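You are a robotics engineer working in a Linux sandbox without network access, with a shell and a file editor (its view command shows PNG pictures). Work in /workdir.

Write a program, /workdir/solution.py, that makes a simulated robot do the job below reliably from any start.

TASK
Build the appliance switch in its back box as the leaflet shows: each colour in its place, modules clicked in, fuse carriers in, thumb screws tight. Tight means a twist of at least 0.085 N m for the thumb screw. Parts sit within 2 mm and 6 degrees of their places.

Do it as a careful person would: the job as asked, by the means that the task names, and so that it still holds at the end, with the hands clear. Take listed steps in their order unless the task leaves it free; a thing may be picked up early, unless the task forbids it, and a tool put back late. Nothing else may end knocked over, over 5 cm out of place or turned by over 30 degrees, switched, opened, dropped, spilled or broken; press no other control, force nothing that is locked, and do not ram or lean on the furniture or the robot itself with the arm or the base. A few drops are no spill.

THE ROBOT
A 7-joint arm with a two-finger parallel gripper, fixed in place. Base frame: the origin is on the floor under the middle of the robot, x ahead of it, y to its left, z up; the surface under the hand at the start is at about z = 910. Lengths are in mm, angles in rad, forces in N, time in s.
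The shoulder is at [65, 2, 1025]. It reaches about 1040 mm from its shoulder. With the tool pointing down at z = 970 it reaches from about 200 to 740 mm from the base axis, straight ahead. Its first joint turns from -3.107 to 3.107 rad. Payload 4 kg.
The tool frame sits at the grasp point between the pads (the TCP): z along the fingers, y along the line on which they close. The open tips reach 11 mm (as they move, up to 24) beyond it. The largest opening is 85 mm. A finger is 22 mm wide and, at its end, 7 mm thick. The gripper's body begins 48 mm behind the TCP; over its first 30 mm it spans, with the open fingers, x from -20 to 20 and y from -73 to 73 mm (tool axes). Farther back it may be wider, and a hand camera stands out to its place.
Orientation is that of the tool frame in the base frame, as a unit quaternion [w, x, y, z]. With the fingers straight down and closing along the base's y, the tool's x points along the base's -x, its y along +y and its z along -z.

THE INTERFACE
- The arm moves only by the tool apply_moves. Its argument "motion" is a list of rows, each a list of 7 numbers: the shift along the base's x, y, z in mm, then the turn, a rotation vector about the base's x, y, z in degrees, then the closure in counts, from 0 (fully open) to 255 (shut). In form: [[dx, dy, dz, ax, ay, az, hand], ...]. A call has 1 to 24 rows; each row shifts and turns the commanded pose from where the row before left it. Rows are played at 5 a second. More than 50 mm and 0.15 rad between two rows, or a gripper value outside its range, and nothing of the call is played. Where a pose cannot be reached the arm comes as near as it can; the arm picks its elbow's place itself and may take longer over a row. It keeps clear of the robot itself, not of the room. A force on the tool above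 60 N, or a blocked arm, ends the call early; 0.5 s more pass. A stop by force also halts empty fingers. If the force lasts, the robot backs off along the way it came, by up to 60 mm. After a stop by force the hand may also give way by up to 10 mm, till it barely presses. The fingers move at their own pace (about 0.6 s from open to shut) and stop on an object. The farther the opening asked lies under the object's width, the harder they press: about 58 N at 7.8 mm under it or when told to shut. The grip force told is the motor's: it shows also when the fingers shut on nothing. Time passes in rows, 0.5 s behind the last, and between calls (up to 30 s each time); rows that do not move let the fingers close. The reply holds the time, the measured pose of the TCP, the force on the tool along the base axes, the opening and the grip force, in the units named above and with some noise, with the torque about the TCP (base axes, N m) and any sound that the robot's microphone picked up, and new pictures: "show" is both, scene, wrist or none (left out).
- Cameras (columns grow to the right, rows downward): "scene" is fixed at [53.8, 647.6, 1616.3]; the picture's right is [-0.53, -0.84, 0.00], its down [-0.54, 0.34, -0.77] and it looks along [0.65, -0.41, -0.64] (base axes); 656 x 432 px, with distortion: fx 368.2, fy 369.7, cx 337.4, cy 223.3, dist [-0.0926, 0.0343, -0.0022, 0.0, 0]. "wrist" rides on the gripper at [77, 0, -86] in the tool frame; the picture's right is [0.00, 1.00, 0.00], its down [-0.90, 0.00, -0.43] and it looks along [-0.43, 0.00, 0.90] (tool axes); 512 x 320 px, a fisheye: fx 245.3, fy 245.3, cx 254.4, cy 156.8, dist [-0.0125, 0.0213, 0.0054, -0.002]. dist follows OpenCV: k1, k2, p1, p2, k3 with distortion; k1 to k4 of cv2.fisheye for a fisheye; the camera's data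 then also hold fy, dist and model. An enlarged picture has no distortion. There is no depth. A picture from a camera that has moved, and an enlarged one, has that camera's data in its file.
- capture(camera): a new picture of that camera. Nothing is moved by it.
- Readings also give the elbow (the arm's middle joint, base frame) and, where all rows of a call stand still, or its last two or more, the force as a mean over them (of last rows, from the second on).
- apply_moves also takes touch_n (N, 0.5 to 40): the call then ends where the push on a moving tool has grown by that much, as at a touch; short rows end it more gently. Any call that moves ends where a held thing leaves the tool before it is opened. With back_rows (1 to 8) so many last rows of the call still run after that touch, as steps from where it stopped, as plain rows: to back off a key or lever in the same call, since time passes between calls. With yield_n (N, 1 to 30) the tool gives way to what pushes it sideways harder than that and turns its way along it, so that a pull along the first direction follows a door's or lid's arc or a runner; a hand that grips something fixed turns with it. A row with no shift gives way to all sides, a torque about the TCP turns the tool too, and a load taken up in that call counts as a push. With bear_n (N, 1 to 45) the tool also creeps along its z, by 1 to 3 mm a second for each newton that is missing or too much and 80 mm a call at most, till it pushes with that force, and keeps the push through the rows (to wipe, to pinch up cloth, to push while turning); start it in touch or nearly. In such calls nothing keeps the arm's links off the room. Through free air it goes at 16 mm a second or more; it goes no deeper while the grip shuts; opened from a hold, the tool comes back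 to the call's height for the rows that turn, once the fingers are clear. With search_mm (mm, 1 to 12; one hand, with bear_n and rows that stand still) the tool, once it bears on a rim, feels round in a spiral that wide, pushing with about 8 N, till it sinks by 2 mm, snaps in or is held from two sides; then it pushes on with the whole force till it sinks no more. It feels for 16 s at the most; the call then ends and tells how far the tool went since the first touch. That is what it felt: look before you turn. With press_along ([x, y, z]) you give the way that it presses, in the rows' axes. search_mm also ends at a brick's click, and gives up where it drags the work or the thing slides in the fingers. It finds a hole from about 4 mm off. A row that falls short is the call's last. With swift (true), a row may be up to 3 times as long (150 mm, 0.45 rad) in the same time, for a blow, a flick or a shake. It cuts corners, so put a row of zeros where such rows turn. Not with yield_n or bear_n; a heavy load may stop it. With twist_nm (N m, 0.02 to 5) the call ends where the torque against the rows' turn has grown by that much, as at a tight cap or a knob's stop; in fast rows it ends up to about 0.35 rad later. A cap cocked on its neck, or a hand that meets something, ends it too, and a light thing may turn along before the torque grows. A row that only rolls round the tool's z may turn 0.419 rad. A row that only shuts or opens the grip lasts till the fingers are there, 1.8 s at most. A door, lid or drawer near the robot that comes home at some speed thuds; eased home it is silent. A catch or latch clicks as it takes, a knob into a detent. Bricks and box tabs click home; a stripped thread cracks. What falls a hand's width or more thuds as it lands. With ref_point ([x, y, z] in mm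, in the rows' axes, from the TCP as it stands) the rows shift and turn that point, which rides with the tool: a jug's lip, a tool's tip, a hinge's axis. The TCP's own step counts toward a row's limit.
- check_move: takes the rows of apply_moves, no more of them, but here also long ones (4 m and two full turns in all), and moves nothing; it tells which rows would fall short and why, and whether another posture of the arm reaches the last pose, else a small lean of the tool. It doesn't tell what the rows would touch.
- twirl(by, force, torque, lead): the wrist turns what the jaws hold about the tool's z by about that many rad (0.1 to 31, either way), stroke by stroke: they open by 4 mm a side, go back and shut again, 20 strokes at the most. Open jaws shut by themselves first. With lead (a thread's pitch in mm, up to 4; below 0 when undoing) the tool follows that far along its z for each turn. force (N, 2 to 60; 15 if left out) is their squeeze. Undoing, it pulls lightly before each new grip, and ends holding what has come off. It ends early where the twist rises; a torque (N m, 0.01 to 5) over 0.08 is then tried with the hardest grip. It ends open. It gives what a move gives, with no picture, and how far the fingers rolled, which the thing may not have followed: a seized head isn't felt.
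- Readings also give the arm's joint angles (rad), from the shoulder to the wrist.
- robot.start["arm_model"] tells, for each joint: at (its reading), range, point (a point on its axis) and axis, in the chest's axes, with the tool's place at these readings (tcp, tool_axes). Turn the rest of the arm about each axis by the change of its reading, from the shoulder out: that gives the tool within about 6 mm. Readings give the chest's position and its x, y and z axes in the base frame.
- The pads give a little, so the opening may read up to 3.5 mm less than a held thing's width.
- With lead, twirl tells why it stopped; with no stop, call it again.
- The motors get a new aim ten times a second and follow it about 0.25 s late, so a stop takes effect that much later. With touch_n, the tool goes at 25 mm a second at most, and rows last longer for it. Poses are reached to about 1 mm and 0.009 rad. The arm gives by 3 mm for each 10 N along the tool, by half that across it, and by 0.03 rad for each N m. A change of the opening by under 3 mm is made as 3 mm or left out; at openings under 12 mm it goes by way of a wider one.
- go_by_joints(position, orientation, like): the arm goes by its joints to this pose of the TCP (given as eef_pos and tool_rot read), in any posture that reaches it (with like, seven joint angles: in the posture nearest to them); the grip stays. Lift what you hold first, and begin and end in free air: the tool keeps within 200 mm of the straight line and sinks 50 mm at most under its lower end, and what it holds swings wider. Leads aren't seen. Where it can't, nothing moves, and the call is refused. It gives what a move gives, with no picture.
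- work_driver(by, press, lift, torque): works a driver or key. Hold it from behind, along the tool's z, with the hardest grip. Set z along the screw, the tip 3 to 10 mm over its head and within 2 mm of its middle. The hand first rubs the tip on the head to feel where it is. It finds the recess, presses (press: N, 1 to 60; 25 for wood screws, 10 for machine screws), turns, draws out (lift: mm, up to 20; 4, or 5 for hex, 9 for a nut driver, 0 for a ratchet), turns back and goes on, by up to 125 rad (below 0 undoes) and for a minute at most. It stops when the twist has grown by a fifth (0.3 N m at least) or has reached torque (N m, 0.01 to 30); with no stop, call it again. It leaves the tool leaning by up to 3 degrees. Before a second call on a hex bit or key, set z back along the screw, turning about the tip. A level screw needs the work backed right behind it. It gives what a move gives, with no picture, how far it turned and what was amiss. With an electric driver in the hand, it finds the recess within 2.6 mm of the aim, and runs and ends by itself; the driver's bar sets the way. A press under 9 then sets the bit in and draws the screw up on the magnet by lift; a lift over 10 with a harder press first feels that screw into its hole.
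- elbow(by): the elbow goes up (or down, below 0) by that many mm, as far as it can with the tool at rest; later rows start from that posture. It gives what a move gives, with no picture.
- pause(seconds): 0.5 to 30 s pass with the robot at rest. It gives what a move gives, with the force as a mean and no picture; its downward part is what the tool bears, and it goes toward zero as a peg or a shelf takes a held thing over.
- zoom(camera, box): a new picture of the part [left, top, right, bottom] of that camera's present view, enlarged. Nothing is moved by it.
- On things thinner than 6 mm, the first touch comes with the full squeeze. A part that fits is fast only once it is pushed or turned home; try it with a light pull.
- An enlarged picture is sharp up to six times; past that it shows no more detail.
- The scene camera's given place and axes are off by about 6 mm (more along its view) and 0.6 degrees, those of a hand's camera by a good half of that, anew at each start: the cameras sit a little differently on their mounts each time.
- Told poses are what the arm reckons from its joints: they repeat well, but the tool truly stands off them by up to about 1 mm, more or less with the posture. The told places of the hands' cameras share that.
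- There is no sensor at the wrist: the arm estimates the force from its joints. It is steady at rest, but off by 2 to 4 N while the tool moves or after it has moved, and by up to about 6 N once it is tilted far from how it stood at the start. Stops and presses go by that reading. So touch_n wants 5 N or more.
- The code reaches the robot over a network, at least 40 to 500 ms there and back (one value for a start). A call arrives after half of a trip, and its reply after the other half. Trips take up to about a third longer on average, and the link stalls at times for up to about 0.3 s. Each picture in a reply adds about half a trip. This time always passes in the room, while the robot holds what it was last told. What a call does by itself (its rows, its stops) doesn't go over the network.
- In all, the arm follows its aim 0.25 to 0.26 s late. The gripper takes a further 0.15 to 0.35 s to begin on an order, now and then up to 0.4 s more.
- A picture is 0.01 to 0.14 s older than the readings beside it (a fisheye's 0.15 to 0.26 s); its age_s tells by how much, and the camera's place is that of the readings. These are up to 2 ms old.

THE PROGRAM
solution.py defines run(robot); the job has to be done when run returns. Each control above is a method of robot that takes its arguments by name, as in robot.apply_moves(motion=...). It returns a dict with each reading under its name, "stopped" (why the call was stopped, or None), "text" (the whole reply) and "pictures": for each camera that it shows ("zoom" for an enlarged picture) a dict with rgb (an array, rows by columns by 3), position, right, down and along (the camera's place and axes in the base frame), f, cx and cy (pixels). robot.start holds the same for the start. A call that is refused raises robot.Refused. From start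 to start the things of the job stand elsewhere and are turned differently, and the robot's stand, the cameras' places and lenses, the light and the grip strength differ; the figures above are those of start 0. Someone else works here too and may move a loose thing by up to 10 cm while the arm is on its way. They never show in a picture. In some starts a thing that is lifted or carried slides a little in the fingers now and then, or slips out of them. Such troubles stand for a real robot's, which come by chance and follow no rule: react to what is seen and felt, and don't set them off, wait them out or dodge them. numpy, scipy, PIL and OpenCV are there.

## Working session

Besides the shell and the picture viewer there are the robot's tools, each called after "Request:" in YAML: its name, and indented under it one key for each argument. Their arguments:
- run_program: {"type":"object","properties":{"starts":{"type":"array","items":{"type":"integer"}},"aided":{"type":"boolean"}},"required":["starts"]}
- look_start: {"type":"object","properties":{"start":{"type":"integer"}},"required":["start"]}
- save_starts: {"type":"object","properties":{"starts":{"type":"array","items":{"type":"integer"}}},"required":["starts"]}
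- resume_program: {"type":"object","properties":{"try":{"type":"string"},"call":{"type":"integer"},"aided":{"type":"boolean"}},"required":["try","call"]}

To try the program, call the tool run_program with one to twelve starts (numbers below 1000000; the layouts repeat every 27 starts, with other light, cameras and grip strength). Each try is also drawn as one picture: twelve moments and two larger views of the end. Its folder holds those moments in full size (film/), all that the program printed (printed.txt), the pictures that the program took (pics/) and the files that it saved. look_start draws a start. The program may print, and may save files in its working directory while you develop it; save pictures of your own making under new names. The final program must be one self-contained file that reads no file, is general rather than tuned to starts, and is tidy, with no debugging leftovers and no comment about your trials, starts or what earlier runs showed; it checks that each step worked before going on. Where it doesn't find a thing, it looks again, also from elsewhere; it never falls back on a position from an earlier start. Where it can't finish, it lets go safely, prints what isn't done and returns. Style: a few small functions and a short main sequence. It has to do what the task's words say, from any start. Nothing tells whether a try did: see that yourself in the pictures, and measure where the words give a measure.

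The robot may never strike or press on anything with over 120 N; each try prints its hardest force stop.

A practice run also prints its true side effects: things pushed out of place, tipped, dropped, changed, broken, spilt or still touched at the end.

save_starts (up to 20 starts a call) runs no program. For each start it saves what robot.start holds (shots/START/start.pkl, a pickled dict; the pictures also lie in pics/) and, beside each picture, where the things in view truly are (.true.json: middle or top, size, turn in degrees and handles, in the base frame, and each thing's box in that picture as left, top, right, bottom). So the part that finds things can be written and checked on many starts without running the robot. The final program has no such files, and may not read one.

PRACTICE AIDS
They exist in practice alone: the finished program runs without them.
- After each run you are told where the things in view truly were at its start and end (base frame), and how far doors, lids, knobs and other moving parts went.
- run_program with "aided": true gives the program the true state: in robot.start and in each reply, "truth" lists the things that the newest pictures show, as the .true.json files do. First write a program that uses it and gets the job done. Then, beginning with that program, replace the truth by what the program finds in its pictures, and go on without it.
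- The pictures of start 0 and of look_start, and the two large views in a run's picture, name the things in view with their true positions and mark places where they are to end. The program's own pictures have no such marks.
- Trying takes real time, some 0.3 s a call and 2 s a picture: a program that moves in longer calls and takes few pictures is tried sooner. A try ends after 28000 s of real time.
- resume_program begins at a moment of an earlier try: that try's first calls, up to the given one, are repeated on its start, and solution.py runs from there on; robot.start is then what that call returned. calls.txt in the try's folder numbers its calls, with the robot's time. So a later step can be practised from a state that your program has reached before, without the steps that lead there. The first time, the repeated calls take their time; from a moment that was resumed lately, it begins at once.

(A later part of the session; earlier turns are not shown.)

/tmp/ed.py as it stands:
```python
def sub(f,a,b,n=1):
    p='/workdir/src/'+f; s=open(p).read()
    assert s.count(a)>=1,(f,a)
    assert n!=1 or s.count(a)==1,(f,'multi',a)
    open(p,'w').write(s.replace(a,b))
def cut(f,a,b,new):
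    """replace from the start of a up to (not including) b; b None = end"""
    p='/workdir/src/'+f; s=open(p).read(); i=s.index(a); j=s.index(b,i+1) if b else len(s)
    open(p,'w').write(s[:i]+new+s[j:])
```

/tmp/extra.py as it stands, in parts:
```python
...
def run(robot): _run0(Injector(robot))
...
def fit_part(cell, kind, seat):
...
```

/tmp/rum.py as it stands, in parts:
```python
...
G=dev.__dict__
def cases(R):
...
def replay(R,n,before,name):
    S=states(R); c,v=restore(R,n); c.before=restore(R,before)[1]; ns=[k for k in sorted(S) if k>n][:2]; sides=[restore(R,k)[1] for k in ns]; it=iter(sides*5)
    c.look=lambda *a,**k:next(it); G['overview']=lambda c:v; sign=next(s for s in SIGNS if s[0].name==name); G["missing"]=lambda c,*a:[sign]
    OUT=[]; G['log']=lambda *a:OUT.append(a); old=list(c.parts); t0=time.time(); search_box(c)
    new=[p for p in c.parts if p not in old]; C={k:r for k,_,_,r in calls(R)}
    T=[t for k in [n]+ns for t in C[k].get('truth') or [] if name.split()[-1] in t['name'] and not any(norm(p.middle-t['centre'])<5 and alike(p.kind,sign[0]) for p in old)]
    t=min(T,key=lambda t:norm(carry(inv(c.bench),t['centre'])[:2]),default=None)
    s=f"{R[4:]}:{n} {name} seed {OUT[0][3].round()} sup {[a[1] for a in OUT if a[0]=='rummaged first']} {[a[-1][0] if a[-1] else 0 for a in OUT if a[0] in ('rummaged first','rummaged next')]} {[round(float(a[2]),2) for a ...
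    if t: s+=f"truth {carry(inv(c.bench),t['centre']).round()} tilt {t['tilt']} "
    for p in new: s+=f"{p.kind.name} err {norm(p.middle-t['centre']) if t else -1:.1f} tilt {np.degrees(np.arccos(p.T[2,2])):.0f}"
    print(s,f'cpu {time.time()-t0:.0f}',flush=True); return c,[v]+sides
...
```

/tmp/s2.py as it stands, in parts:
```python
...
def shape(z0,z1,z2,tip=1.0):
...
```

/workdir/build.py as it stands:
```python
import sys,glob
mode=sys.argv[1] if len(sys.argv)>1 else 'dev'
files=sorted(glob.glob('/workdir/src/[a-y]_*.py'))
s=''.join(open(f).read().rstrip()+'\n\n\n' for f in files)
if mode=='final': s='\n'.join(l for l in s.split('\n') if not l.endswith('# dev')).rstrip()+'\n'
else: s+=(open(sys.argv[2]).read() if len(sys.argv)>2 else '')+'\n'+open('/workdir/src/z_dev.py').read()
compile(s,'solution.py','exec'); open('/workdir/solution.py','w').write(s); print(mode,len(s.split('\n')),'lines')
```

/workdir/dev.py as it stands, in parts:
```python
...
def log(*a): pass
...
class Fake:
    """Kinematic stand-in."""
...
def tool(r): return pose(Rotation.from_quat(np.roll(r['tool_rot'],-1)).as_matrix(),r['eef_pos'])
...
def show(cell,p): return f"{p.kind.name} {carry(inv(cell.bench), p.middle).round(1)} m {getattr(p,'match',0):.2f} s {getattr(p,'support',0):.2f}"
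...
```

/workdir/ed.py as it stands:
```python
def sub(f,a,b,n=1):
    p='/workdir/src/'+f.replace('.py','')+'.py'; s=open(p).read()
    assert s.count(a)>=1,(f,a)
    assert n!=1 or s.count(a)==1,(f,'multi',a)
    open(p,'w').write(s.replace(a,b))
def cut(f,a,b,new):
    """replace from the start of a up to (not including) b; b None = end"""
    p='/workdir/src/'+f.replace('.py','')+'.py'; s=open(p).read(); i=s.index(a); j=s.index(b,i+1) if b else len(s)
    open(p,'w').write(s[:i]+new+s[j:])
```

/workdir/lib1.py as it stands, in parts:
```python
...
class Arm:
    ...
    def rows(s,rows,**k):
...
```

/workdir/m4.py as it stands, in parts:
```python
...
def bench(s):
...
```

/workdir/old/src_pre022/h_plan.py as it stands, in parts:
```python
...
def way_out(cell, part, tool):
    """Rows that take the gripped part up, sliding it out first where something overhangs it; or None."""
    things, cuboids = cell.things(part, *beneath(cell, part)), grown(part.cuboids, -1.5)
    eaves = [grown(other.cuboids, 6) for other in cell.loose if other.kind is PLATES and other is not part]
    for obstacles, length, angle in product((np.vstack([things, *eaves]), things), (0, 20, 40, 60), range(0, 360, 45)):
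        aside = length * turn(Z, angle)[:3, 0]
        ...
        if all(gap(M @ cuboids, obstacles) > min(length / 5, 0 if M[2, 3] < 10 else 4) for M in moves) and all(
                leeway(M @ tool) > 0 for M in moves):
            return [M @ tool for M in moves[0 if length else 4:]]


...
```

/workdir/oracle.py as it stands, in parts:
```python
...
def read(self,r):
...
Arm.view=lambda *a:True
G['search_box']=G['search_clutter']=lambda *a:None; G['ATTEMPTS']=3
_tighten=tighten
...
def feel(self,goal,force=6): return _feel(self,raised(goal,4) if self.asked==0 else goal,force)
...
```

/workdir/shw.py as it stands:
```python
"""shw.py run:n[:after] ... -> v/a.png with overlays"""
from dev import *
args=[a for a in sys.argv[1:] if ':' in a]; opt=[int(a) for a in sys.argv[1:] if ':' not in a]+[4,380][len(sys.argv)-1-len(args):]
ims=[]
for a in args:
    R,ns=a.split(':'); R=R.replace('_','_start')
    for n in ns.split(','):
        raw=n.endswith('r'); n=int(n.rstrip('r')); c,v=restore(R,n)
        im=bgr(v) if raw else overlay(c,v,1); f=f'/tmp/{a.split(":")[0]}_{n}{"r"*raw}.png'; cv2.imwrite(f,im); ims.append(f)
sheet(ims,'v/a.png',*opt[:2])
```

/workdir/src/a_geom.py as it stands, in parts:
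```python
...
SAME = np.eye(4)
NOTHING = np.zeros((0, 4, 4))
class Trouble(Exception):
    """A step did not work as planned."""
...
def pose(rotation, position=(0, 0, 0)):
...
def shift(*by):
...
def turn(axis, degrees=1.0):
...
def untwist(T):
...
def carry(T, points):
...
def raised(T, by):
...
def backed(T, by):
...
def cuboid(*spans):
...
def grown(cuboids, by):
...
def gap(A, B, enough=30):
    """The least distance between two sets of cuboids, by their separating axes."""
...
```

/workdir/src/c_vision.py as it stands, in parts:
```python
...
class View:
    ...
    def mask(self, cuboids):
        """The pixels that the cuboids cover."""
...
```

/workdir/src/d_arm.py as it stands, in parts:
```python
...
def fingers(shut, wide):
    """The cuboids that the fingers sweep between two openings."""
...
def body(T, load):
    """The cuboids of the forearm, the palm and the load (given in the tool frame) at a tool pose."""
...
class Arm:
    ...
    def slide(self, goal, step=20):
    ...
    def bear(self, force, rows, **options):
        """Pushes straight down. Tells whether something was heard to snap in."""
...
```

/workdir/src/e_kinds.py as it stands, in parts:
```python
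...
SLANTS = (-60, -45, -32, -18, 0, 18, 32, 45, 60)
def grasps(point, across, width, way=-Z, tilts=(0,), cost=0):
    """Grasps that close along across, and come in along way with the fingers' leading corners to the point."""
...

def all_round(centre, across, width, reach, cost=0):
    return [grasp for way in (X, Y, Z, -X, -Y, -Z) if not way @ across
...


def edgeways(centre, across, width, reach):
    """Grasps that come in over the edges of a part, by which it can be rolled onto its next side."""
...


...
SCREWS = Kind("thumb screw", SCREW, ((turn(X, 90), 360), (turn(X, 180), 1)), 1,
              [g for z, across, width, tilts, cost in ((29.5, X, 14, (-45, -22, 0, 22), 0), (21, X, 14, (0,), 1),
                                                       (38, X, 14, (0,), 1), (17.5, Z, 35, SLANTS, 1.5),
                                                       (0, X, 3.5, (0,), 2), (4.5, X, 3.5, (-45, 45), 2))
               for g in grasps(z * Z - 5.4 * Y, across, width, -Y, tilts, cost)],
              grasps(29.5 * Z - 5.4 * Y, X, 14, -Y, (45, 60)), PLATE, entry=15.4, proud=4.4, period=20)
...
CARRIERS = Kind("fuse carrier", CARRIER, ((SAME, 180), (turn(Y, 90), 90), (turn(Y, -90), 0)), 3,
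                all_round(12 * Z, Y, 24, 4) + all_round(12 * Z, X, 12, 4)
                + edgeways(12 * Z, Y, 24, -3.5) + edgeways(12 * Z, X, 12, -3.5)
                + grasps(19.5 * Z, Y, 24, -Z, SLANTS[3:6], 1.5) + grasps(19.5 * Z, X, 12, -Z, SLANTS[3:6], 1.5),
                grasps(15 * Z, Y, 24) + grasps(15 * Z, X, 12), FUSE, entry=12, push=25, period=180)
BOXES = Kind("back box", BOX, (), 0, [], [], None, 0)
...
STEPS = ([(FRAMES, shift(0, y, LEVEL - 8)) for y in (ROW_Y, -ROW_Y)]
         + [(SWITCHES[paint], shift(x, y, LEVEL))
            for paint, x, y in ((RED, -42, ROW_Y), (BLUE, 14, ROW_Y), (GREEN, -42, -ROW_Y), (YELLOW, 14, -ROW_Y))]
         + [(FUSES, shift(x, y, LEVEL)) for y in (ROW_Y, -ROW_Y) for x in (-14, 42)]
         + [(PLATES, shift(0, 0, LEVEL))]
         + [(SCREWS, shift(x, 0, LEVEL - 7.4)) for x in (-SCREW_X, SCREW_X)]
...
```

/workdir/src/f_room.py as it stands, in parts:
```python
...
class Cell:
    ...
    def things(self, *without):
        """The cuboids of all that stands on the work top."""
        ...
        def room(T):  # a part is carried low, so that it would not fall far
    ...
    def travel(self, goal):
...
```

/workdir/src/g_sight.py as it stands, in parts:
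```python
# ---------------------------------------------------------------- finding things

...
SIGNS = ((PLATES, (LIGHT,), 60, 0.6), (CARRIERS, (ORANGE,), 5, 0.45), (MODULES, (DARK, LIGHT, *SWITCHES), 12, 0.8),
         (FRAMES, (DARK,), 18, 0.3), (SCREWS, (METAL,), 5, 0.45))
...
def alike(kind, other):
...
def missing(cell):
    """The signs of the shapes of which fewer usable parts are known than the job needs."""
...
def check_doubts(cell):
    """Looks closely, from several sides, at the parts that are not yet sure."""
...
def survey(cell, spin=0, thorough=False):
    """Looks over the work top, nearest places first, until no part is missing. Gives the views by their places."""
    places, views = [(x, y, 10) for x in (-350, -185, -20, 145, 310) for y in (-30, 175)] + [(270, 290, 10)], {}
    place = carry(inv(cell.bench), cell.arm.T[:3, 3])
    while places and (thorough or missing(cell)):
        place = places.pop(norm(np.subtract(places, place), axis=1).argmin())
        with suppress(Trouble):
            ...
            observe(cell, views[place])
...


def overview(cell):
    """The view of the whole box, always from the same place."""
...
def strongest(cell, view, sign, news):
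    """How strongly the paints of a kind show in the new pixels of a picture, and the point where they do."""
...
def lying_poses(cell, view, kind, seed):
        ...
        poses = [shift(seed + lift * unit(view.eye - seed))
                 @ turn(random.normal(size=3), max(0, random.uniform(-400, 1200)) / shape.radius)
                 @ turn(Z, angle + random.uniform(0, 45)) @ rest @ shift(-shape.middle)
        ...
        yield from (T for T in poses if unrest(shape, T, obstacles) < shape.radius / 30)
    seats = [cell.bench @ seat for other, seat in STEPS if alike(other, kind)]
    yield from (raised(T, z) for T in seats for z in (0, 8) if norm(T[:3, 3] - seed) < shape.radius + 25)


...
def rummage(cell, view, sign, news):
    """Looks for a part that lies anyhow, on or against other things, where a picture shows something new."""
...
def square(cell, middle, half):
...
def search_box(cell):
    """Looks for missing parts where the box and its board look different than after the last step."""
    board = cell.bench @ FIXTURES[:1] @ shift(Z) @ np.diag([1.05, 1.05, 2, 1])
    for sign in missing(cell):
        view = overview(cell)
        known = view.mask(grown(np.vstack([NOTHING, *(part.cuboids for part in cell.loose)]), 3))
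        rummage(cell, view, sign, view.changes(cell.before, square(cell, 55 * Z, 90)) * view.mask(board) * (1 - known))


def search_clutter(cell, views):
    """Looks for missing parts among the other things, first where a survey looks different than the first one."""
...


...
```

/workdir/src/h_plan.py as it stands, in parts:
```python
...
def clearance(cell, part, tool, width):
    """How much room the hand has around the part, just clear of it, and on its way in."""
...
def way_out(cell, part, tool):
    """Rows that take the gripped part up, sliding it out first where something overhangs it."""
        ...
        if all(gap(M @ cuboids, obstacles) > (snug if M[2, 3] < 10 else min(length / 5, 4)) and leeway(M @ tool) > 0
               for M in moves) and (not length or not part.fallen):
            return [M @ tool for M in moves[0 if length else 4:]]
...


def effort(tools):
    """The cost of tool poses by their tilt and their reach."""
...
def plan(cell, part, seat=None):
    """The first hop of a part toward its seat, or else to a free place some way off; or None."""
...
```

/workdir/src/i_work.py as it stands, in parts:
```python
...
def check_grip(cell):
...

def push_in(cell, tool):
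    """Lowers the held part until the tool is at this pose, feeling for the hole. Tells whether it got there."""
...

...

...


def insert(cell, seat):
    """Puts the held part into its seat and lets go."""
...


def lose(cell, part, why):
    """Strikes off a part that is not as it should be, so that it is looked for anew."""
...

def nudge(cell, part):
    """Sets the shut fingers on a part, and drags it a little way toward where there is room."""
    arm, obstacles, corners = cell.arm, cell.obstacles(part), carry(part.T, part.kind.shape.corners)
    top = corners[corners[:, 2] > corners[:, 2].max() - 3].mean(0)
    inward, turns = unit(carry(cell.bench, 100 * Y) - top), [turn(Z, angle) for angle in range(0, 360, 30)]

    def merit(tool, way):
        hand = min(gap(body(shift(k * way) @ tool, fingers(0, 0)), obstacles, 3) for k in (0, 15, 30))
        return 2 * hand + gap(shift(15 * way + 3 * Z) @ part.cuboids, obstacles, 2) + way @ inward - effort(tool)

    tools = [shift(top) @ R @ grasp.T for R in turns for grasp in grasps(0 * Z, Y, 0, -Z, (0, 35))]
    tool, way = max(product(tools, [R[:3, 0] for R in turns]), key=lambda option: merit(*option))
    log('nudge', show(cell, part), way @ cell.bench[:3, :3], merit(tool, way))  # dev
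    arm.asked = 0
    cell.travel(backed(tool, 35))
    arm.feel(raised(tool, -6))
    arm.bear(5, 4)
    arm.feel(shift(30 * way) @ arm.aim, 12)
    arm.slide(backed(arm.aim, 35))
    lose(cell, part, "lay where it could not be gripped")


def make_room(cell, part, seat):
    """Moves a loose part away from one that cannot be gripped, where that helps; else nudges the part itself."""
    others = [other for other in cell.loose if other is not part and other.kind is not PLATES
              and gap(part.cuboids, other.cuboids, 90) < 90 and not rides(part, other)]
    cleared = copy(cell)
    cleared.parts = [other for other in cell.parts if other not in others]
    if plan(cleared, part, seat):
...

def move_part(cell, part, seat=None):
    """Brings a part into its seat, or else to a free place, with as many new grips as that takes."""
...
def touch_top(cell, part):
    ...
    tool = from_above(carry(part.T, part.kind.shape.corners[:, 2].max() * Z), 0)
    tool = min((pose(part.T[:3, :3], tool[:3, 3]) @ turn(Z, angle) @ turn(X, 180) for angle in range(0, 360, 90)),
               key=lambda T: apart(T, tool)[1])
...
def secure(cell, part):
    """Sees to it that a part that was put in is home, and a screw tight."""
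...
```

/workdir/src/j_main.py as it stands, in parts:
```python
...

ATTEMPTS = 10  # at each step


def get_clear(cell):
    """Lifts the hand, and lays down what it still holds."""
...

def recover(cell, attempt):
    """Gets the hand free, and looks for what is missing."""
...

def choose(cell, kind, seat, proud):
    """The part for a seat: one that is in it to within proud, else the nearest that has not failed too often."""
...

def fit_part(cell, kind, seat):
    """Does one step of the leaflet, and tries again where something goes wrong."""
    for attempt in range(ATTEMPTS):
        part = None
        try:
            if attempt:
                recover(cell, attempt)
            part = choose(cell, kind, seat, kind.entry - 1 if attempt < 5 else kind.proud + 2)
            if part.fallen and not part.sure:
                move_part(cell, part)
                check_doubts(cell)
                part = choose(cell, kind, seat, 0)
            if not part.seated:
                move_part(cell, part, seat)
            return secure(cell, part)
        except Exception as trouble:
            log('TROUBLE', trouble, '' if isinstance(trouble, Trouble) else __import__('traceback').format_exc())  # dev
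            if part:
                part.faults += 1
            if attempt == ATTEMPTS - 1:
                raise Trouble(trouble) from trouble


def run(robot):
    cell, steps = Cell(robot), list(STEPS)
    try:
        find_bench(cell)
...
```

```bash
cd /workdir && cp -r src old/src_023pre && cat > /tmp/e1.py <<'EOF'
from ed import *
# A
sub('i_work', 'turn(X, 180) for angle in range(0, 360, 90)),', 'turn(X, 180) for angle in (0, 180)),')
# B
cut('i_work', 'def push_in(', 'def insert(', '''def find_hole(cell, tool):
    """Lowers the held part toward this tool pose. A screw that misses its hole is tried at spots all round."""
    arm, kind = cell.arm, cell.held.kind
    for aside in [SAME] + [shift(1.6 * turn(Z, angle)[:3, 0]) for angle in range(0, 360, 60) if kind is SCREWS]:
        arm.slide(raised(arm.aim, max(0, kind.entry + 10 - above(cell, tool))))
        arm.slide(raised(aside @ tool, kind.entry + 12))
        arm.feel(raised(aside @ tool, -2))
        log('touch', above(cell, tool), untwist(inv(tool) @ arm.T))  # dev
        if above(cell, tool) > kind.entry + 4:
            raise Trouble(f"something is in the way of the {kind.name}")
        if above(cell, tool) > (1.5 if kind.push else kind.proud + 1):
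            arm.bear(min(kind.push, 12) or 6, 5)
            log('bore', above(cell, tool))  # dev
        if above(cell, tool) < kind.entry - 2.5:
            return
    if kind is not SCREWS:
        arm.bear(10, 8, search_mm=4)
        log('searched', above(cell, tool), untwist(inv(tool) @ arm.T))  # dev


def push_in(cell, tool):
    """Brings the held part down until the tool is at this pose. Tells whether it got there."""
    arm, kind, snapped = cell.arm, cell.held.kind, False
    find_hole(cell, tool)
    if above(cell, tool) < kind.proud + 1 and not kind.push:
        return True
    if kind.push and above(cell, tool) < kind.entry - 2.5:
        snapped = arm.bear(kind.push, 12)
        log('pushed', above(cell, tool), untwist(inv(tool) @ arm.T), snapped)  # dev
    arm.bear(2, 5)
    return above(cell, tool) < (8.5 if kind is SCREWS else kind.proud + 1.6) or snapped  # a screw may rest on the box's lug


''')
sub('i_work', 'def find_hole(', '''def above(cell, tool):
    """How far the tool, with its part still in it, is above this pose."""
    check_grip(cell)
    return cell.arm.T[2, 3] - tool[2, 3]


def find_hole(''')
# C
cut('e_kinds', 'def all_round(', 'def edgeways(', '''def all_round(centre, across, width, reach, cost=0, tilts=SLANTS):
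    """Grasps that come in over each side of a part, and reach so far beyond its centre."""
    return [grasp for way in (X, Y, Z, -X, -Y, -Z) if not way @ across
            for grasp in grasps(centre + reach * way, across, width, way, tilts, cost)]


''')
cut('e_kinds', '                all_round(12 * Z, Y, 24, 4) +', '                grasps(15 * Z, Y, 24)', '''                [g for across, width, cost in ((X, 12, 0), (Y, 24, 0), (Z, 24, 0.5))
                 for g in all_round(12 * Z, across, width, 4, cost)
                 + all_round(12 * Z, across, width, -np.array([1.5, 7.5, 7.5]), 1.5, SLANTS[3:6])]
                + edgeways(12 * Z, Y, 24, -3.5) + edgeways(12 * Z, X, 12, -3.5),
''')
# D
cut('i_work', 'def nudge(', 'def make_room(', '''def nudge(cell, part):
    """Sets the shut fingers on a part, and drags it to where it has more room."""
    arm, obstacles, corners = cell.arm, cell.obstacles(part), carry(part.T, part.kind.shape.corners)
    top, turns = corners[corners[:, 2] > corners[:, 2].max() - 3].mean(0), [turn(Z, angle) for angle in range(0, 360, 30)]
    walls = obstacles[obstacles[:, 2, 3] + abs(obstacles[:, 2, :3]).sum(1) > corners[:, 2].min() + 4]

    def gain(move):
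        rooms = [gap(shift(move * k / 5) @ part.cuboids, walls) for k in range(1, 6)]
        x, y, _ = carry(inv(cell.bench), top + move)
        return rooms[-1] + 5 * min(*rooms, 1) - norm(move) / 15 - max(0, 50 - y, abs(x) - 280) / 3

    def ease(tool, move):
        return 6 * min(gap(body(shift(k * move) @ tool, fingers(0, 0)), obstacles, 3) for k in (0, 0.5, 1)) - effort(tool)

    tools = [shift(top) @ R @ grasp.T for R in turns for grasp in grasps(0 * Z, Y, 0, -Z, (0, 35))]
    moves = sorted(((gain(length * R[:3, 0]), length * R[:3, 0]) for R in turns for length in (30, 60, 90)), key=lambda m: -m[0])
    tool, (_, move) = max(product(tools, moves[:8]), key=lambda option: option[1][0] + ease(option[0], option[1][1]))
    log('nudge', show(cell, part), move @ cell.bench[:3, :3], gain(move), ease(tool, move))  # dev
    arm.asked = 0
    cell.travel(backed(tool, 35))
    arm.feel(raised(tool, -6))
    arm.bear(5, 4)
    arm.feel(shift(move) @ arm.aim, 12)
    arm.slide(backed(arm.aim, 35))
    lose(cell, part, "lay where it could not be gripped")


''')
# E
sub('h_plan', '''               for M in moves) and (not length or not part.fallen):''', '''               for M in moves):''')
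# F
cut('j_main', 'ATTEMPTS = 10', 'def get_clear', '''PATIENCE = 12  # attempts at each step; one in which no part is found counts as three


''')
cut('j_main', 'def recover(', 'def choose(', '''def recover(cell, kind):
    """Gets the hand free, and looks for what is missing: on the box, on the work top and among the other things."""
    get_clear(cell)
    search_box(cell)
    views = survey(cell)
    for sign in missing(cell):
        if alike(sign[0], kind) and views:
            search_clutter(cell, views, sign)
            survey(cell, cell.random.choice((-60, 60)))


''')
cut('j_main', 'def fit_part(', 'def run(', '''def fit_part(cell, kind, seat):
    """Does one step of the leaflet, and tries again where something goes wrong."""
    attempts = 0
    while True:
        part = None
        try:
            if attempts:
                recover(cell, kind)
            part = choose(cell, kind, seat, kind.entry - 1 if attempts < 5 else kind.proud + 2)
            if part.fallen and not part.sure:
                move_part(cell, part)
                check_doubts(cell)
                part = choose(cell, kind, seat, 0)
            if not part.seated:
                move_part(cell, part, seat)
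            return secure(cell, part)
        except Exception as trouble:
            log('TROUBLE', trouble, '' if isinstance(trouble, Trouble) else __import__('traceback').format_exc())  # dev
            attempts += 1 if part else 3
            if part:
                part.faults += 1
            if attempts > PATIENCE:
                raise Trouble(trouble) from trouble


''')
sub('g_sight', '''    place = carry(inv(cell.bench), cell.arm.T[:3, 3])
''', '''    place, cell.arm.asked = carry(inv(cell.bench), cell.arm.T[:3, 3]), 85
''')
sub('g_sight', '''    for sign in missing(cell):
        view = overview(cell)
        known = view.mask(grown(np.vstack([NOTHING, *(part.cuboids for part in cell.loose)]), 3))
        rummage(cell, view, sign, view.changes(cell.before, square(cell, 55 * Z, 90)) * view.mask(board) * (1 - known))
''', '''    for sign in SIGNS * 2:
        if sign in missing(cell):
            view = overview(cell)
            known = view.mask(grown(np.vstack([NOTHING, *(part.cuboids for part in cell.loose)]), 3))
            rummage(cell, view, sign, view.changes(cell.before, square(cell, 55 * Z, 90)) * view.mask(board) * (1 - known))
''')
cut('g_sight', 'def search_clutter(', '# ------', '''def search_clutter(cell, views, sign):
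    """Looks for a missing part among the other things, first where a survey looks different than the first one."""
    top, options = cell.bench[None] @ cuboid((-430, 385), (-130, 350), (0, 1)), []
    known = grown(np.vstack([part.cuboids for part in cell.parts]), 2)
    for place, view in views.items():
        changes = view.changes(cell.at_first[place], square(cell, place, 100)) if place in cell.at_first else 0
        options.append((view, (0.3 + 0.7 * changes) * view.mask(top) * (1 - view.mask(known))))
    for _ in range(3):
        if sign in missing(cell):
            view, news = max(options, key=lambda option: strongest(cell, option[0], sign, option[1])[0])
            tried = shift(strongest(cell, view, sign, news)[1])[None] @ np.diag([20, 20, 20, 1])
            rummage(cell, view, sign, news)
            options = [(view, news * (1 - view.mask(tried))) for view, news in options]


''')
sub('g_sight', '''    seats = [cell.bench @ seat for other, seat in STEPS if alike(other, kind)]
    yield from (raised(T, z) for T in seats for z in (0, 8) if norm(T[:3, 3] - seed) < shape.radius + 25)
''', '''    seats = [raised(cell.bench @ seat, z) for other, seat in STEPS if alike(other, kind) for z in (0, 8)]
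    yield from (T for T in seats if norm(T[:3, 3] - seed) < shape.radius + 25 and gap(T @ shape.cuboids, obstacles) > -4)
''')
EOF
./rx /tmp/e1.py && sed -i "s/G\['ATTEMPTS'\]=3/G['PATIENCE']=3/" oracle.py && python3 build.py dev && cat dev.py && (python3 oracle.py 0 1 2 3 4 5 6 > /tmp/o1.txt & python3 oracle.py 7 8 9 10 11 12 13 > /tmp/o2.txt; wait; cat /tmp/o1.txt /tmp/o2.txt)
```

```text
dev 1743 lines
import pickle,sys,json,glob,time,os
sys.path.insert(0,'/workdir')
def _load():
    for f in sorted(glob.glob('/workdir/src/[a-y]_*.py')):
        exec(compile(open(f).read(),f,'exec'),globals())
_load()
from sheet import sheet
np.set_printoptions(precision=2,suppress=True,linewidth=200)
def start(s): return pickle.load(open(f'/workdir/shots/{s}/start.pkl','rb'))
def truth(s):
    out=[]
    for f in sorted(glob.glob(f'/workdir/shots/{s}/pics/*.true.json')):
        j=json.load(open(f))
        for t in (j if isinstance(j,list) else j['things']):
            if not any(t['name']==o['name'] and t['centre']==o['centre'] for o in out): out.append(t)
    return out
def true_bench(s):
    p=[t for t in truth(s) if t['name']=='face plate'][0]
    return shift(*p['centre'][:2],910)@turn(Z,p['yaw'])@shift(-285.5,35.5,0)
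def tpose(t):
    n=t['name']; c=np.array(t['centre']); R=turn(Z,t['yaw'])
    if 'module' in n: sh=FUSE if 'fuse' in n else SWITCH; R=R@turn(Y,-t['tilt'])
    elif 'screw' in n: sh=SCREW; R=R@turn(X,t['tilt'])
    else: sh={'grid frame':FRAME,'fuse carrier':CARRIER,'face plate':PLATE}[n]
    return sh,shift(c)@R@shift(-sh.middle)
def loadpic(f):
    f=f[:-4] if f.endswith('.png') else f
    d=json.load(open(f+'.json')); d['rgb']=cv2.imread(f+'.png')[:,:,::-1].copy(); return d
def pinhole(p):
    p=dict(p); K=np.array([[p['f'],0,p['cx']],[0,p['fy'],p['cy']],[0,0,1]]); K2=K.copy(); K2[1,1]=p['f']
    if p['model']=='radial': p['rgb']=cv2.undistort(p['rgb'],K,np.array(p['dist'],float),None,K2)
    else:
        K2[0,0]=K2[1,1]=p['f']=200; p['rgb']=cv2.fisheye.undistortImage(p['rgb'],K,np.array(p['dist'],float),None,K2)
    return p
def bgr(view): return np.clip(view.rgb*255,0,255).astype(np.uint8)[:,:,::-1].copy()
def draw(im,view,shape,T,col=(0,255,0)):
    s=im.shape[1]/view.size[0]
    for u in (view.project(carry(T,shape.outline(carry(inv(T),view.eye))[0]))+.5)*s-.5:
        if abs(u).max()<4000: cv2.circle(im,(int(u[0]*16),int(u[1]*16)),6,col,-1,cv2.LINE_AA,4)
    return im
def wire(im,view,cuboids,col=(0,255,255)):
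    s=im.shape[1]/view.size[0]; C=np.array(list(product((-1,1),repeat=3)))
    for B in cuboids:
        P=carry(B,C)
        for i in range(8):
            for j in range(i):
                if abs(C[i]-C[j]).sum()==2:
                    Q=P[i]+(P[j]-P[i])*np.linspace(0,1,20)[:,None]; Q=Q[(Q-view.eye)@view.T[:3,2]>15]
                    if len(Q)>1: cv2.line(im,*[tuple((view.project(q)*s).clip(-3e4,3e4).astype(int).tolist()) for q in (Q[0],Q[-1])],col,1,cv2.LINE_AA)
    return im
def log(*a): pass
def note(a): pass
def calls(run):
    run=glob.glob(f'/workdir/runs/{run}')[0]; out=[]; f=open(run+'/calls.pkl','rb')
    while True:
        try: out.append(pickle.load(f))
        except Exception: break
    return out
class Fake:
    """Kinematic stand-in."""
    class Refused(Exception): pass
    def __init__(s,k):
        s.start=start(k); s.T=pose(Rotation.from_quat(np.roll(s.start['tool_rot'],-1)).as_matrix(),s.start['eef_pos']); s.o=85; s.t=0; s.cam=inv(s.T)@camera_pose(s.start['pictures']['wrist'])
    def reply(s): return dict(stopped=None,text='',t=s.t,eef_pos=s.T[:3,3].copy(),tool_rot=np.roll(Rotation.from_matrix(s.T[:3,:3]).as_quat(),1),opening=s.o,wrist_force=[0,0,0],**{'joint angles':joints_for(s.T)})
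    def apply_moves(s,motion,**k):
        for r in motion:
            assert norm(r[:3])<=50 and norm(r[3:6])<=8.59,r
            s.T=pose((turn(r[3:6])@s.T)[:3,:3],s.T[:3,3]+r[:3]); s.o=(255-r[6])/3; s.t+=.2
        s.t+=.7; return s.reply()
    def go_by_joints(s,position,orientation,like): s.T=pose(Rotation.from_quat(np.roll(orientation,-1)).as_matrix(),position); return s.reply()
    def zoom(s,camera,box):
        C=s.T@s.cam; return dict(pictures=dict(zoom=dict(rgb=np.zeros((64,64,3),np.uint8),position=C[:3,3],right=C[:3,0],down=C[:3,1],along=C[:3,2],f=50,cx=32,cy=32)))
def tool(r): return pose(Rotation.from_quat(np.roll(r['tool_rot'],-1)).as_matrix(),r['eef_pos'])
def views(run,mount=SAME,only=None):
    """[View with .n .truth .tool] of a run"""
    C=calls(run); fs=sorted(glob.glob(f'/workdir/runs/{run}/pics/*zoom.png'),key=lambda f:int(os.path.basename(f).split('_')[0])); out=[]; k=0
    w=wood_colour(np.float32(loadpic(glob.glob(f'/workdir/runs/{run}/pics/000_wrist.png')[0])['rgb']/255)); gains=WOOD*w[1]/w
    cam=inv(tool(C[0][3]))@camera_pose(C[0][3]['pictures']['wrist'])@mount
    for n,name,kw,r in C:
        if 'eef_pos' in r: T,o=tool(r),round(r['opening'])
        if name=='zoom':
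            if only is None or only(k,n):
                v=View(loadpic(fs[k]),T@cam,T@np.vstack([fingers(o-1,o+2),PALM[:2]]),gains); v.n,v.truth,v.tool,v.o=n,r.get('truth'),T,o; out.append(v)
            k+=1
    return out
def show(cell,p): return f"{p.kind.name} {carry(inv(cell.bench), p.middle).round(1)} m {getattr(p,'match',0):.2f} s {getattr(p,'support',0):.2f}"
KINDS={k.name:k for k in [k for k,_ in STEPS]+[MODULES,BOXES]}
_st={}
def states(run):
    if run not in _st:
        f=open(f'/workdir/runs/{run}/states.pkl','rb'); out={}
        while True:
            try: n,d=pickle.load(f); out[n]=d
            except Exception: break
        _st[run]=out
    return _st[run]
def restore(run,n):
    """(cell, view) as they stood at zoom call n (before the picture was used)"""
    S=states(run); d=S[n]; fs=sorted(glob.glob(f'/workdir/runs/{run}/pics/*zoom.png'),key=lambda f:int(os.path.basename(f).split('_')[0])); k=sorted(S).index(n)
    c=Cell.__new__(Cell); a=c.arm=Arm.__new__(Arm); P=lambda t: Part(KINDS[t[0]],*t[1:])
    c.random=np.random.default_rng(int(os.environ.get("SEED",0))); c.parts=[P(t) for t in d['parts']]; c.held=d['held'] and P(d['held']); c.grasp=d['grasp'] and Grasp(*d['grasp']); c.bench,c.leaflet=d['bench'],d['leaflet']
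    for key in ('camera','gains','T','opening','asked'): setattr(a,key,d[key])
    o=round(a.opening); v=View(loadpic(fs[k]),a.T@a.camera,a.T@np.vstack([fingers(o-1,o+2),PALM[:2]]),a.gains); a.view=lambda *x:v
    return c,v
def overlay(c,v,scale=1,text=''):
    im=cv2.resize(bgr(v),None,fx=scale,fy=scale)
    for p in c.parts+([Part(c.held.kind,c.arm.T@c.held.T)] if c.held else []):
        if (p.middle-v.eye)@v.T[:3,2]>40 and abs(v.project(p.middle)-256).max()<400:
            pts=carry(p.T,p.kind.shape.outline(carry(inv(p.T),v.eye))[0]); pts=pts[v.sees(pts,grown(c.things(p),-.3))]
            for u in (v.project(pts)+.5)*scale-.5: cv2.circle(im,(int(u[0]*16),int(u[1]*16)),8,(255,255,0) if p.seated else (0,255,0),-1,cv2.LINE_AA,4)
    cv2.putText(im,str(text),(3,16),0,.55,(0,255,255),1); return im
0 None hops 29 sim 717 cpu 40
1 None hops 32 sim 819 cpu 35
2 None hops 32 sim 779 cpu 36
3 None hops 35 sim 825 cpu 38
4 None hops 32 sim 782 cpu 41
5 None hops 32 sim 741 cpu 32
6 None hops 30 sim 684 cpu 20
7 None hops 29 sim 717 cpu 35
8 None hops 34 sim 823 cpu 30
9 None hops 32 sim 788 cpu 29
10 None hops 31 sim 745 cpu 29
11 None hops 36 sim 811 cpu 31
12 None hops 34 sim 818 cpu 51
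13 None hops 30 sim 741 cpu 27
```

```bash
cd /workdir && for s in 54 57 62 61 58; do echo == $s; grep -E "\] (  fallen|nudge)" runs/022_start$s/log.txt | cut -c1-170 | head -14; done; (./rx /tmp/rum.py 021_27 021_28 021_29 021_30 021_31 021_32 > /tmp/r1.txt 2>&1 &  ./rx /tmp/rum.py 021_33 021_34 021_35 021_36 021_37 021_38 > /tmp/r2.txt 2>&1 &) 
```

```text
== 54
[394 836s]   fallen thumb screw [-33.7  36.4  79.1] up [ 0.6  0.2 -0.8] m 0.00 s 0.00  | thumb  err [0.2 1.1 1.2]
[557 1542s]   fallen fuse carrier [-14.   31.7  63.4] up [-0.  0.  1.] m 0.00 s 0.00 ([0.16, -0.01], 0.43) | fuse c err [-0.5  0.3  0.5]
[582 1610s]   fallen fuse carrier [-25.5  37.8  75.8] up [-0.6 -0.   0.8] m 0.00 s 0.00 ([0.2, 0.02], 0.9) | fuse c err [-0.4 -0.1 -0.2]
[642 1749s]   fallen fuse carrier [13.4 -0.3 62.5] up [ 1.  -0.   0.1] m 0.00 s 0.00 ([0.28, -0.02], 0.91) | fuse c err [-0.4  0.9 -0.4]
[650 1777s] nudge fuse carrier [13.4 -0.3 62.5] up [ 1.  -0.   0.1] m 0.00 s 0.00 ([0.28, -0.02], 0.91) | fuse c err [-0.4  0.9 -0.4] [-1.  0.  0.] 6.28
[662 1810s]   fallen fuse carrier [-4.  -1.4 62.4] up [ 1.  -0.   0.1] m 0.00 s 0.00 ([0.3, -0.0], 0.91) | fuse c err [-0.6  1.3 -0.5]
[670 1845s] nudge fuse carrier [-4.  -1.4 62.4] up [ 1.  -0.   0.1] m 0.00 s 0.00 ([0.3, -0.0], 0.91) | fuse c err [-0.6  1.3 -0.5] [ 1. -0. -0.] 5.92
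[682 1878s]   fallen fuse carrier [23.3 -1.7 62.8] up [-1.   0.   0.1] m 0.00 s 0.00 ([0.29, -0.0], 0.91) | fuse c err [-0.8  1.  -0.1]
[690 1904s] nudge fuse carrier [23.3 -1.7 62.8] up [-1.   0.   0.1] m 0.00 s 0.00 ([0.29, -0.0], 0.91) | fuse c err [-0.8  1.  -0.1] [-1.  0.  0.] 6.36
[702 1934s]   fallen fuse carrier [-2.9 -1.8 63.1] up [ 1. -0.  0.] m 0.00 s 0.00 ([0.31, 0.01], 0.9) | fuse c err [0.1 1.2 0.1]
[710 1962s] nudge fuse carrier [-2.9 -1.8 63.1] up [ 1. -0.  0.] m 0.00 s 0.00 ([0.31, 0.01], 0.9) | fuse c err [0.1 1.2 0.1] [-1.  0.  0.] 6.19
[722 1996s]   fallen fuse carrier [-31.7  -1.7  62.8] up [ 1.  -0.   0.1] m 0.00 s 0.00 ([0.32, 0.0], 0.91) | fuse c err [-0.8  1.  -0.1]
[730 2025s] nudge fuse carrier [-31.7  -1.7  62.8] up [ 1.  -0.   0.1] m 0.00 s 0.00 ([0.32, 0.0], 0.91) | fuse c err [-0.8  1.  -0.1] [ 1. -0. -0.] 6.43
[742 2055s]   fallen fuse carrier [-7.2 -0.7 62.1] up [ 1.  -0.   0.1] m 0.00 s 0.00 ([0.32, -0.01], 0.91) | fuse c err [-0.9  0.5 -0.8]
== 57
[435 989s]   fallen fuse module [-22.6   0.7  79.2] up [-0.4  0.8  0.4] m 0.00 s 0.00 (0.0, 192) | fuse m err [-0.8  0.3 -0. ]
[523 1188s]   fallen thumb screw [25.3 92.7 25.7] up [ 0.8 -0.5  0. ] m 0.00 s 0.00  | thumb  err [-0.1  0.6  0.5]
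[658 1843s]   fallen fuse carrier [72.2 77.5 31.7] up [ 0.6 -0.   0.8] m 0.00 s 0.00 ([-0.01, -0.32], 0.84) | fuse c err [-1.   0.9  1.4]
[700 1943s]   fallen fuse carrier [-9.   1.7 67.5] up [-1.  -0.3 -0.1] m 0.00 s 0.00 ([0.25, -0.0], 0.96) | fuse c err [-0.7 -0.   0.3]
[700 1943s] nudge fuse carrier [-9.   1.7 67.5] up [-1.  -0.3 -0.1] m 0.00 s 0.00 ([0.25, -0.0], 0.96) | fuse c err [-0.7 -0.   0.3] [-0.97 -0.25  0.  ] 6.68
[712 1993s]   fallen fuse carrier [-10.6   2.1  68.2] up [-1.  -0.   0.2] m 0.00 s 0.00 ([0.16, 0.03], 0.82) | fuse c err [-0.3 -0.2  0.9]
[754 2098s]   fallen fuse carrier [-31.4   0.5  64.6] up [-1. -0.  0.] m 0.00 s 0.00 ([0.32, 0.05], 0.89) | fuse c err [ 0.2 -0.3  0.3]
[754 2098s] nudge fuse carrier [-31.4   0.5  64.6] up [-1. -0.  0.] m 0.00 s 0.00 ([0.32, 0.05], 0.89) | fuse c err [ 0.2 -0.3  0.3] [ 0.97  0.25 -0.  ] 3.61
[766 2143s]   fallen fuse carrier [-30.8   0.6  64.4] up [1. 0. 0.] m 0.00 s 0.00 ([0.33, -0.03], 0.89) | fuse c err [-0.2  0.2  0.1]
[766 2143s] nudge fuse carrier [-30.8   0.6  64.4] up [1. 0. 0.] m 0.00 s 0.00 ([0.33, -0.03], 0.89) | fuse c err [-0.2  0.2  0.1] [ 0.97  0.25 -0.  ] 3.49
[778 2190s]   fallen fuse carrier [-29.    0.6  64.4] up [-1.  0.  0.] m 0.00 s 0.00 ([0.32, 0.03], 0.89) | fuse c err [-0.4 -0.   0.1]
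[778 2190s] nudge fuse carrier [-29.    0.6  64.4] up [-1.  0.  0.] m 0.00 s 0.00 ([0.32, 0.03], 0.89) | fuse c err [-0.4 -0.   0.1] [ 0.97  0.25 -0.  ] 3.09
[790 2238s]   fallen fuse carrier [-24.4   2.1  64.7] up [-1.  0.  0.] m 0.00 s 0.00 ([0.36, 0.02], 0.89) | fuse c err [-0.6  0.6  0.4]
[790 2238s] nudge fuse carrier [-24.4   2.1  64.7] up [-1.  0.  0.] m 0.00 s 0.00 ([0.36, 0.02], 0.89) | fuse c err [-0.6  0.6  0.4] [ 0.96 -0.26 -0.  ] 3.03
== 62
[370 763s]   fallen fuse module [-13.6 -30.4  46.3] up [0. 0. 1.] m 0.00 s 0.00 (0.0, 192) | fuse m err [ 0.5 -0.5  0.4]
[382 803s]   fallen fuse module [-13.1 -37.5  35.9] up [-0.1  0.2  1. ] m 0.00 s 0.00 (0.0, 192) | fuse m err [ -6.6  -1.  -10. ]
[382 803s] nudge fuse module [-13.1 -37.5  35.9] up [-0.1  0.2  1. ] m 0.00 s 0.00 (0.0, 192) | fuse m err [ -6.6  -1.  -10. ] [ 0.  1. -0.] -2.4
[394 847s]   fallen fuse module [-13.6 -30.1  46.4] up [0. 0. 1.] m 0.00 s 0.00 (0.0, 192) | fuse m err [ 0.8 -0.5  0.5]
[406 893s]   fallen fuse module [-13.8 -30.1  46.9] up [-0. -0.  1.] m 0.00 s 0.00 (0.0, 192) | fuse m err [ 0.8 -0.3  0.9]
[418 931s]   fallen fuse module [-13.5 -30.4  46.3] up [-0. -0.  1.] m 0.00 s 0.00 (0.0, 192) | fuse m err [ 0.5 -0.6  0.3]
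[473 1053s]   fallen face plate [102.1  -4.8  39.7] up [ 0.5 -0.   0.9] m 0.00 s 0.00  | face p err [0.1 0.8 0.7]
[519 1187s]   fallen thumb screw [-8.4 88.1 24.5] up [0.3 1.  0. ] m 0.00 s 0.00  | thumb  err [-0.   0.3 -0.4]
[519 1187s] nudge thumb screw [-8.4 88.1 24.5] up [-0.  1.  0.] m 0.00 s 0.00  | thumb  err [-0.   0.3 -0.4] [ 0.  1. -0.] 7.38
[589 1520s]   fallen thumb screw [29.4 51.9 65.1] up [-1.   0.1 -0. ] m 0.00 s 0.00  | thumb  err [ 51.8 -89.5   5.2]
[678 1881s]   fallen fuse carrier [-13.6  32.4  63.9] up [-0.  0.  1.] m 0.00 s 0.00 ([0.11, 0.02], 0.46) | fuse c err [ 0.3 -0.5 -0. ]
[705 1942s]   fallen fuse carrier [71.8 48.  70. ] up [-0. -0.  1.] m 0.00 s 0.00 ([0.2, -0.02], 0.58) | fuse c err [-0.1  0.1  0. ]
[736 2018s]   fallen fuse carrier [-18.4 -31.2  68.5] up [-0.9  0.   0.5] m 0.00 s 0.00 ([0.23, 0.02], 0.97) | fuse c err [-0.3  0.3 -0.4]
[808 2161s]   fallen fuse carrier [-34.6 -67.6  63.4] up [ 1.  -0.   0.1] m 0.00 s 0.00 ([0.24, -0.07], 0.86) | fuse c err [ 0.3  0.5 -0.5]
== 61
[72 151s]   fallen grid frame [116.   78.   17.4] up [0.2 0.1 1. ] m 0.00 s 0.00  | grid f err [-0.6  0.3  0.2]
[113 271s]   fallen grid frame [64.  27.9 53.8] up [-0.  0.  1.] m 0.00 s 0.00  | grid f err [-0.4 -0.6  0.6]
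[183 447s]   fallen blue switch [-15.7 -24.5  62.4] up [ 1.  -0.   0.1] m 0.00 s 0.00 (0.86, 192) | blue s err [-0.6 -0.6  0.2]
[282 670s]   fallen yellow switch [ 14.3 -27.1  58.7] up [ 0.  -0.5  0.8] m 0.00 s 0.00 (0.97, 192, 0.64, 0.4) | yellow err [-0.3 -0.6 -0.4]
[426 1000s]   fallen fuse module [41.7 29.7 60.8] up [-0.  -0.2  1. ] m 0.00 s 0.00 (0.0, 192) | fuse m err [-0.6 -0.2  0.7]
[739 1898s]   fallen thumb screw [24.7 31.6 75.6] up [-0.1  1.  -0. ] m 0.00 s 0.00  | thumb  err [-220.5  174.8   69.5]
[763 1961s] nudge fuse module [160.7 118.9  18.3] up [ 0. -0.  1.] m 0.45 s 0.69 (0.0, 192) | fuse m err [-0.8 -0.6  1.2] [-1. -0.  0.] 7.97
[858 2252s]   fallen fuse module [34.5 36.5 68.6] up [0.3 0.  1. ] m 0.00 s 0.00 (0.0, 192) | fuse m err [ 4.3  7.  23.5]
== 58
```

```bash
cd /workdir && cat > /tmp/n2.py <<'EOF'
import sys
ARGS=sys.argv[1:]
sys.argv=['','lib']
exec(open('/tmp/rum.py').read())
import dev
for a in ARGS:
    R,_,n0=a.replace('_','_start').partition(':')
    n,before,name=max((c for c in cases(R) if c[0]<=int(n0)),key=lambda c:c[0])
    G['SIGNS0']=G.setdefault('SIGNS0',SIGNS)
    c,vs=replay(R,n,before,name); p=c.parts[-1]
    if not p.fallen: continue
    kind,seat=next((k,s) for k,s in STEPS if alike(k,p.kind) and not any(q.seated and alike(q.kind,k) and norm((q.T-c.bench@s)[:3,3])<5 for q in c.parts))
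    t0=time.time(); hop=plan(c,p,c.bench@seat)
    if hop:
        tool=p.T@hop[0].T; rows=way_out(c,p,tool)
        print('   plan width',hop[0].width,'cost',hop[0].cost,'last',hop[2],'clear',round(clearance(c,p,tool,hop[0].width),1),'tilt',round(np.degrees(np.arccos(-tool[2,2]))),'out',len(rows),(rows[-1]-tool)[:3,3].round(),'sure',p.sure,round(time.time()-t0))
    else: print('   no plan',round(time.time()-t0))
    f=Fake(0); f.T=c.arm.aim=c.arm.T; c.arm.robot=f; dev.log=lambda *a:print('     ',*a)
    t0=time.time()
    try: nudge(c,p)
    except Trouble as e: print('     ',e,round(time.time()-t0))
EOF
sed -i 's/G\["missing"\]=lambda c,\*a:\[sign\]/N=iter([[sign]]*(1+[s[0] for s in SIGNS].index(sign[0]))); G["missing"]=lambda c,*a:next(N,[])/' /tmp/rum.py; sleep 420; cat /tmp/r1.txt /tmp/r2.txt | cut -c1-220
```

```text
start27:102 grid frame seed [56. 27. 30.] sup [87, 43] [0.89, 0.89, 0.89, 0.69, 0.69, 0.69] [0.88, 0.69] truth [-3. 32. 50.] tilt 4 grid frame err 0.7 tilt 4grid frame err 0.7 tilt 4 cpu 132
start27:166 grid frame seed [ 30. -23.  20.] sup [35, 31] [0.87, 0.87, 0.87, 0.68, 0.68, 0.68] [0.87, 0.68] truth [ 66. -25.  54.] tilt 0 grid frame err 0.4 tilt 0grid frame err 0.4 tilt 0 cpu 106
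start27:329 module seed [-33.  39.  20.] sup [23, 7] [0.69, 0.7, 0.7, 0.36, 0.4, 0.4] [0.7, 0.45] truth [-48.  32.  60.] tilt 53 red switch err 1.0 tilt 52 cpu 55
start27:465 module seed [-34. -30.  20.] sup [23, 6] [0.62, 0.62, 0.62, 0.39, 0.39, 0.4] [0.62, 0.4] truth [-34. -31.  63.] tilt 84 green switch err 0.8 tilt 86 cpu 57
start28:72 grid frame seed [112.  42.  -2.] sup [81] [0.83, 0.84, 0.84] [0.83] truth [130.  93.  14.] tilt 12 grid frame err 0.6 tilt 12 cpu 69
start33:79 grid frame seed [31. 13. 20.] sup [75, 51] [0.81, 0.81, 0.81, 0.62, 0.62, 0.62] [0.81, 0.62] truth [ 0. 31. 45.] tilt 0 grid frame err 0.7 tilt 0grid frame err 0.7 tilt 0 cpu 126
start35:487 face plate seed [ 0. -6. 20.] sup [69] [0.74, 0.74, 0.74] [0.74] truth [ 1.  1. 54.] tilt 0 face plate err 0.5 tilt 0 cpu 86
start35:579 thumb screw seed [-26. -24.  57.] sup [45] [0.48, 0.75, 0.75] [0.75] thumb screw err -1.0 tilt 77 cpu 25
start35:723 fuse carrier seed [-14.  33.  51.] sup [52] [0.75, 0.75, 0.75] [0.75] truth [-13.  34.  71.] tilt 18 fuse carrier err 1.0 tilt 18 cpu 29
start35:841 fuse carrier seed [ 29. -10.  57.] sup [43] [0.79, 0.79, 0.79] [0.79] truth [24. -6. 70.] tilt 0 fuse carrier err 1.1 tilt 1 cpu 26
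start35:891 fuse carrier seed [-22. -30.  63.] sup [32] [0.79, 0.79, 0.8] [0.79] truth [-18. -30.  69.] tilt 63 fuse carrier err 0.4 tilt 61 cpu 25
start35:937 fuse carrier seed [-23. -41.  63.] sup [40] [0.75, 0.75, 0.76] [0.76] truth [-25. -33.  77.] tilt 145 fuse carrier err 2.1 tilt 148 cpu 28
```

```bash
cd /workdir && pkill -f rum.py; sed -i 's/N=iter(\[\[sign\]\]\*(1+\[s\[0\] for s in SIGNS\].index(sign\[0\]))); G\["missing"\]=lambda c,\*a:next(N,\[\])/N=iter([[sign]]*(1+[s[0] for s in SIGNS].index(sign[0]))); G["missing"]=lambda c,*a:next(N,[])/' /tmp/rum.py; (./rx /tmp/n2.py 022_54:642 022_57:700 022_57:754 022_57:658 > /tmp/r1.txt 2>&1 & ./rx /tmp/n2.py 022_62:808 022_62:519 022_62:736 022_62:473 > /tmp/r2.txt 2>&1; wait); cat /tmp/r1.txt /tmp/r2.txt | cut -c1-220
```

```text
start54:638 fuse carrier seed [16. -4. 57.] sup [72] [0.71, 0.71, 0.71] [0.71] truth [14.  0. 63.] tilt 90 fuse carrier err 1.1 tilt 87 cpu 33
   plan width 24 cost 1.5 last False clear 4.7 tilt 17 out 5 [ 0.  0. 45.] sure True 4
      nudge fuse carrier [13.4 -0.3 62.5] m 0.00 s 0.00 [-30.     0.05   0.  ] -11.20052843448611 17.0
      the fuse carrier lay where it could not be gripped 1
start57:696 fuse carrier seed [-8. -1. 57.] sup [111] [0.68, 0.68, 0.68] [0.68] truth [-10.   2.  67.] tilt 90 fuse carrier err 0.7 tilt 95 cpu 38
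   plan width 26 cost 2.5 last False clear 1.0 tilt 6 out 5 [ 0.  0. 45.] sure True 11
      nudge fuse carrier [-9.   1.7 67.5] m 0.00 s 0.00 [23.74 86.81 -0.  ] -27.637289593754847 16.81915204428899
      the fuse carrier lay where it could not be gripped 1
start57:750 fuse carrier seed [-35.  -1.  57.] sup [50] [0.63, 0.63, 0.63] [0.63] truth [-31.   0.  64.] tilt 90 fuse carrier err 0.5 tilt 88 cpu 29
   no plan 7
      nudge fuse carrier [-31.4   0.6  64.6] m 0.00 s 0.00 [-63.31  63.97   0.  ] -14.081147570008227 17.0
      the fuse carrier lay where it could not be gripped 1
start57:654 fuse carrier seed [73. 84. 18.] sup [133] [0.58, 0.58, 0.58] [0.58] truth [72. 79. 30.] tilt 35 fuse carrier err 1.2 tilt 33 cpu 38
   plan width 24 cost 1 last False clear 3.4 tilt 1 out 9 [-14. -14.  45.] sure True 1
      nudge fuse carrier [72.  77.7 30.6] m 0.00 s 0.00 [-42.21  42.65   0.  ] 31.0 -29.20190905963681
      the fuse carrier lay where it could not be gripped 1
start62:778 fuse carrier seed [ -48. -102.   -2.] sup [50] [0.43, 0.43, 0.43] [0.42] truth [-34. -68.  64.] tilt 90  cpu 26
start62:515 thumb screw seed [ 3. 89. 17.] sup [69] [0.78, 0.78, 0.78] [0.76] truth [-8. 88. 25.] tilt 90 thumb screw err 0.5 tilt 90 cpu 24
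   no plan 1
      nudge thumb screw [-8.4 88.1 24.5] m 0.00 s 0.00 [ 0. 30. -0.] 33.0 17.0
      the thumb screw lay where it could not be gripped 1
start62:732 fuse carrier seed [-21. -30.  63.] sup [37] [0.7, 0.7, 0.7] [0.7] truth [-18. -31.  69.] tilt 63 fuse carrier err 0.6 tilt 61 cpu 28
   plan width 24 cost 1 last False clear 6.5 tilt 29 out 5 [ 0.  0. 45.] sure True 1
      nudge fuse carrier [-18.4 -31.2  68.5] m 0.00 s 0.00 [-90.   0.   0.] -40.77639299096377 17.0
      the fuse carrier lay where it could not be gripped 1
start62:469 face plate seed [89. 59. 17.] sup [58] [0.3, 0.3, 0.3] [0.3] truth [103.  -5.  39.] tilt 30  cpu 70
```

```bash
cd /workdir && cat > /tmp/e2.py <<'EOF'
from ed import *
sub('g_sight','max(0, random.uniform(-400, 1200)) / shape.radius)','max(0, random.uniform(-400, 1200)) / min(shape.radius, 36))')
sub('i_work','rooms[-1] + 5 * min(*rooms, 1)','rooms[-1] + 15 * min(*rooms, 1)')
EOF
./rx /tmp/e2.py; python3 shw.py 022_57:750,754,700,700r 2 512; (./rx /tmp/rum.py 022_62:469 021_28:72 > /tmp/r1.txt 2>&1 & (SEED=1 ./rx /tmp/rum.py 022_62:469;  ./rx /tmp/rum.py 022_61:68 ) > /tmp/r2.txt 2>&1; wait); cat /tmp/r1.txt /tmp/r2.txt | cut -c1-220
```

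```text
start62:469 face plate seed [89. 59. 17.] sup [41] [0.68, 0.68, 0.68] [0.68] truth [103.  -5.  39.] tilt 30 face plate err 1.1 tilt 30 cpu 70
start28:72 grid frame seed [112.  42.  -2.] sup [88] [0.84, 0.84, 0.84] [0.83] truth [130.  93.  14.] tilt 12 grid frame err 0.6 tilt 12 cpu 56
start62:469 face plate seed [89. 59. 17.] sup [43] [0.57, 0.57, 0.68] [0.68] truth [103.  -5.  39.] tilt 30 face plate err 1.1 tilt 30 cpu 72
start61:68 grid frame seed [78. 79. 18.] sup [89] [0.65, 0.65, 0.65] [0.65] truth [116.  79.  17.] tilt 11 grid frame err 0.7 tilt 12 cpu 59
```

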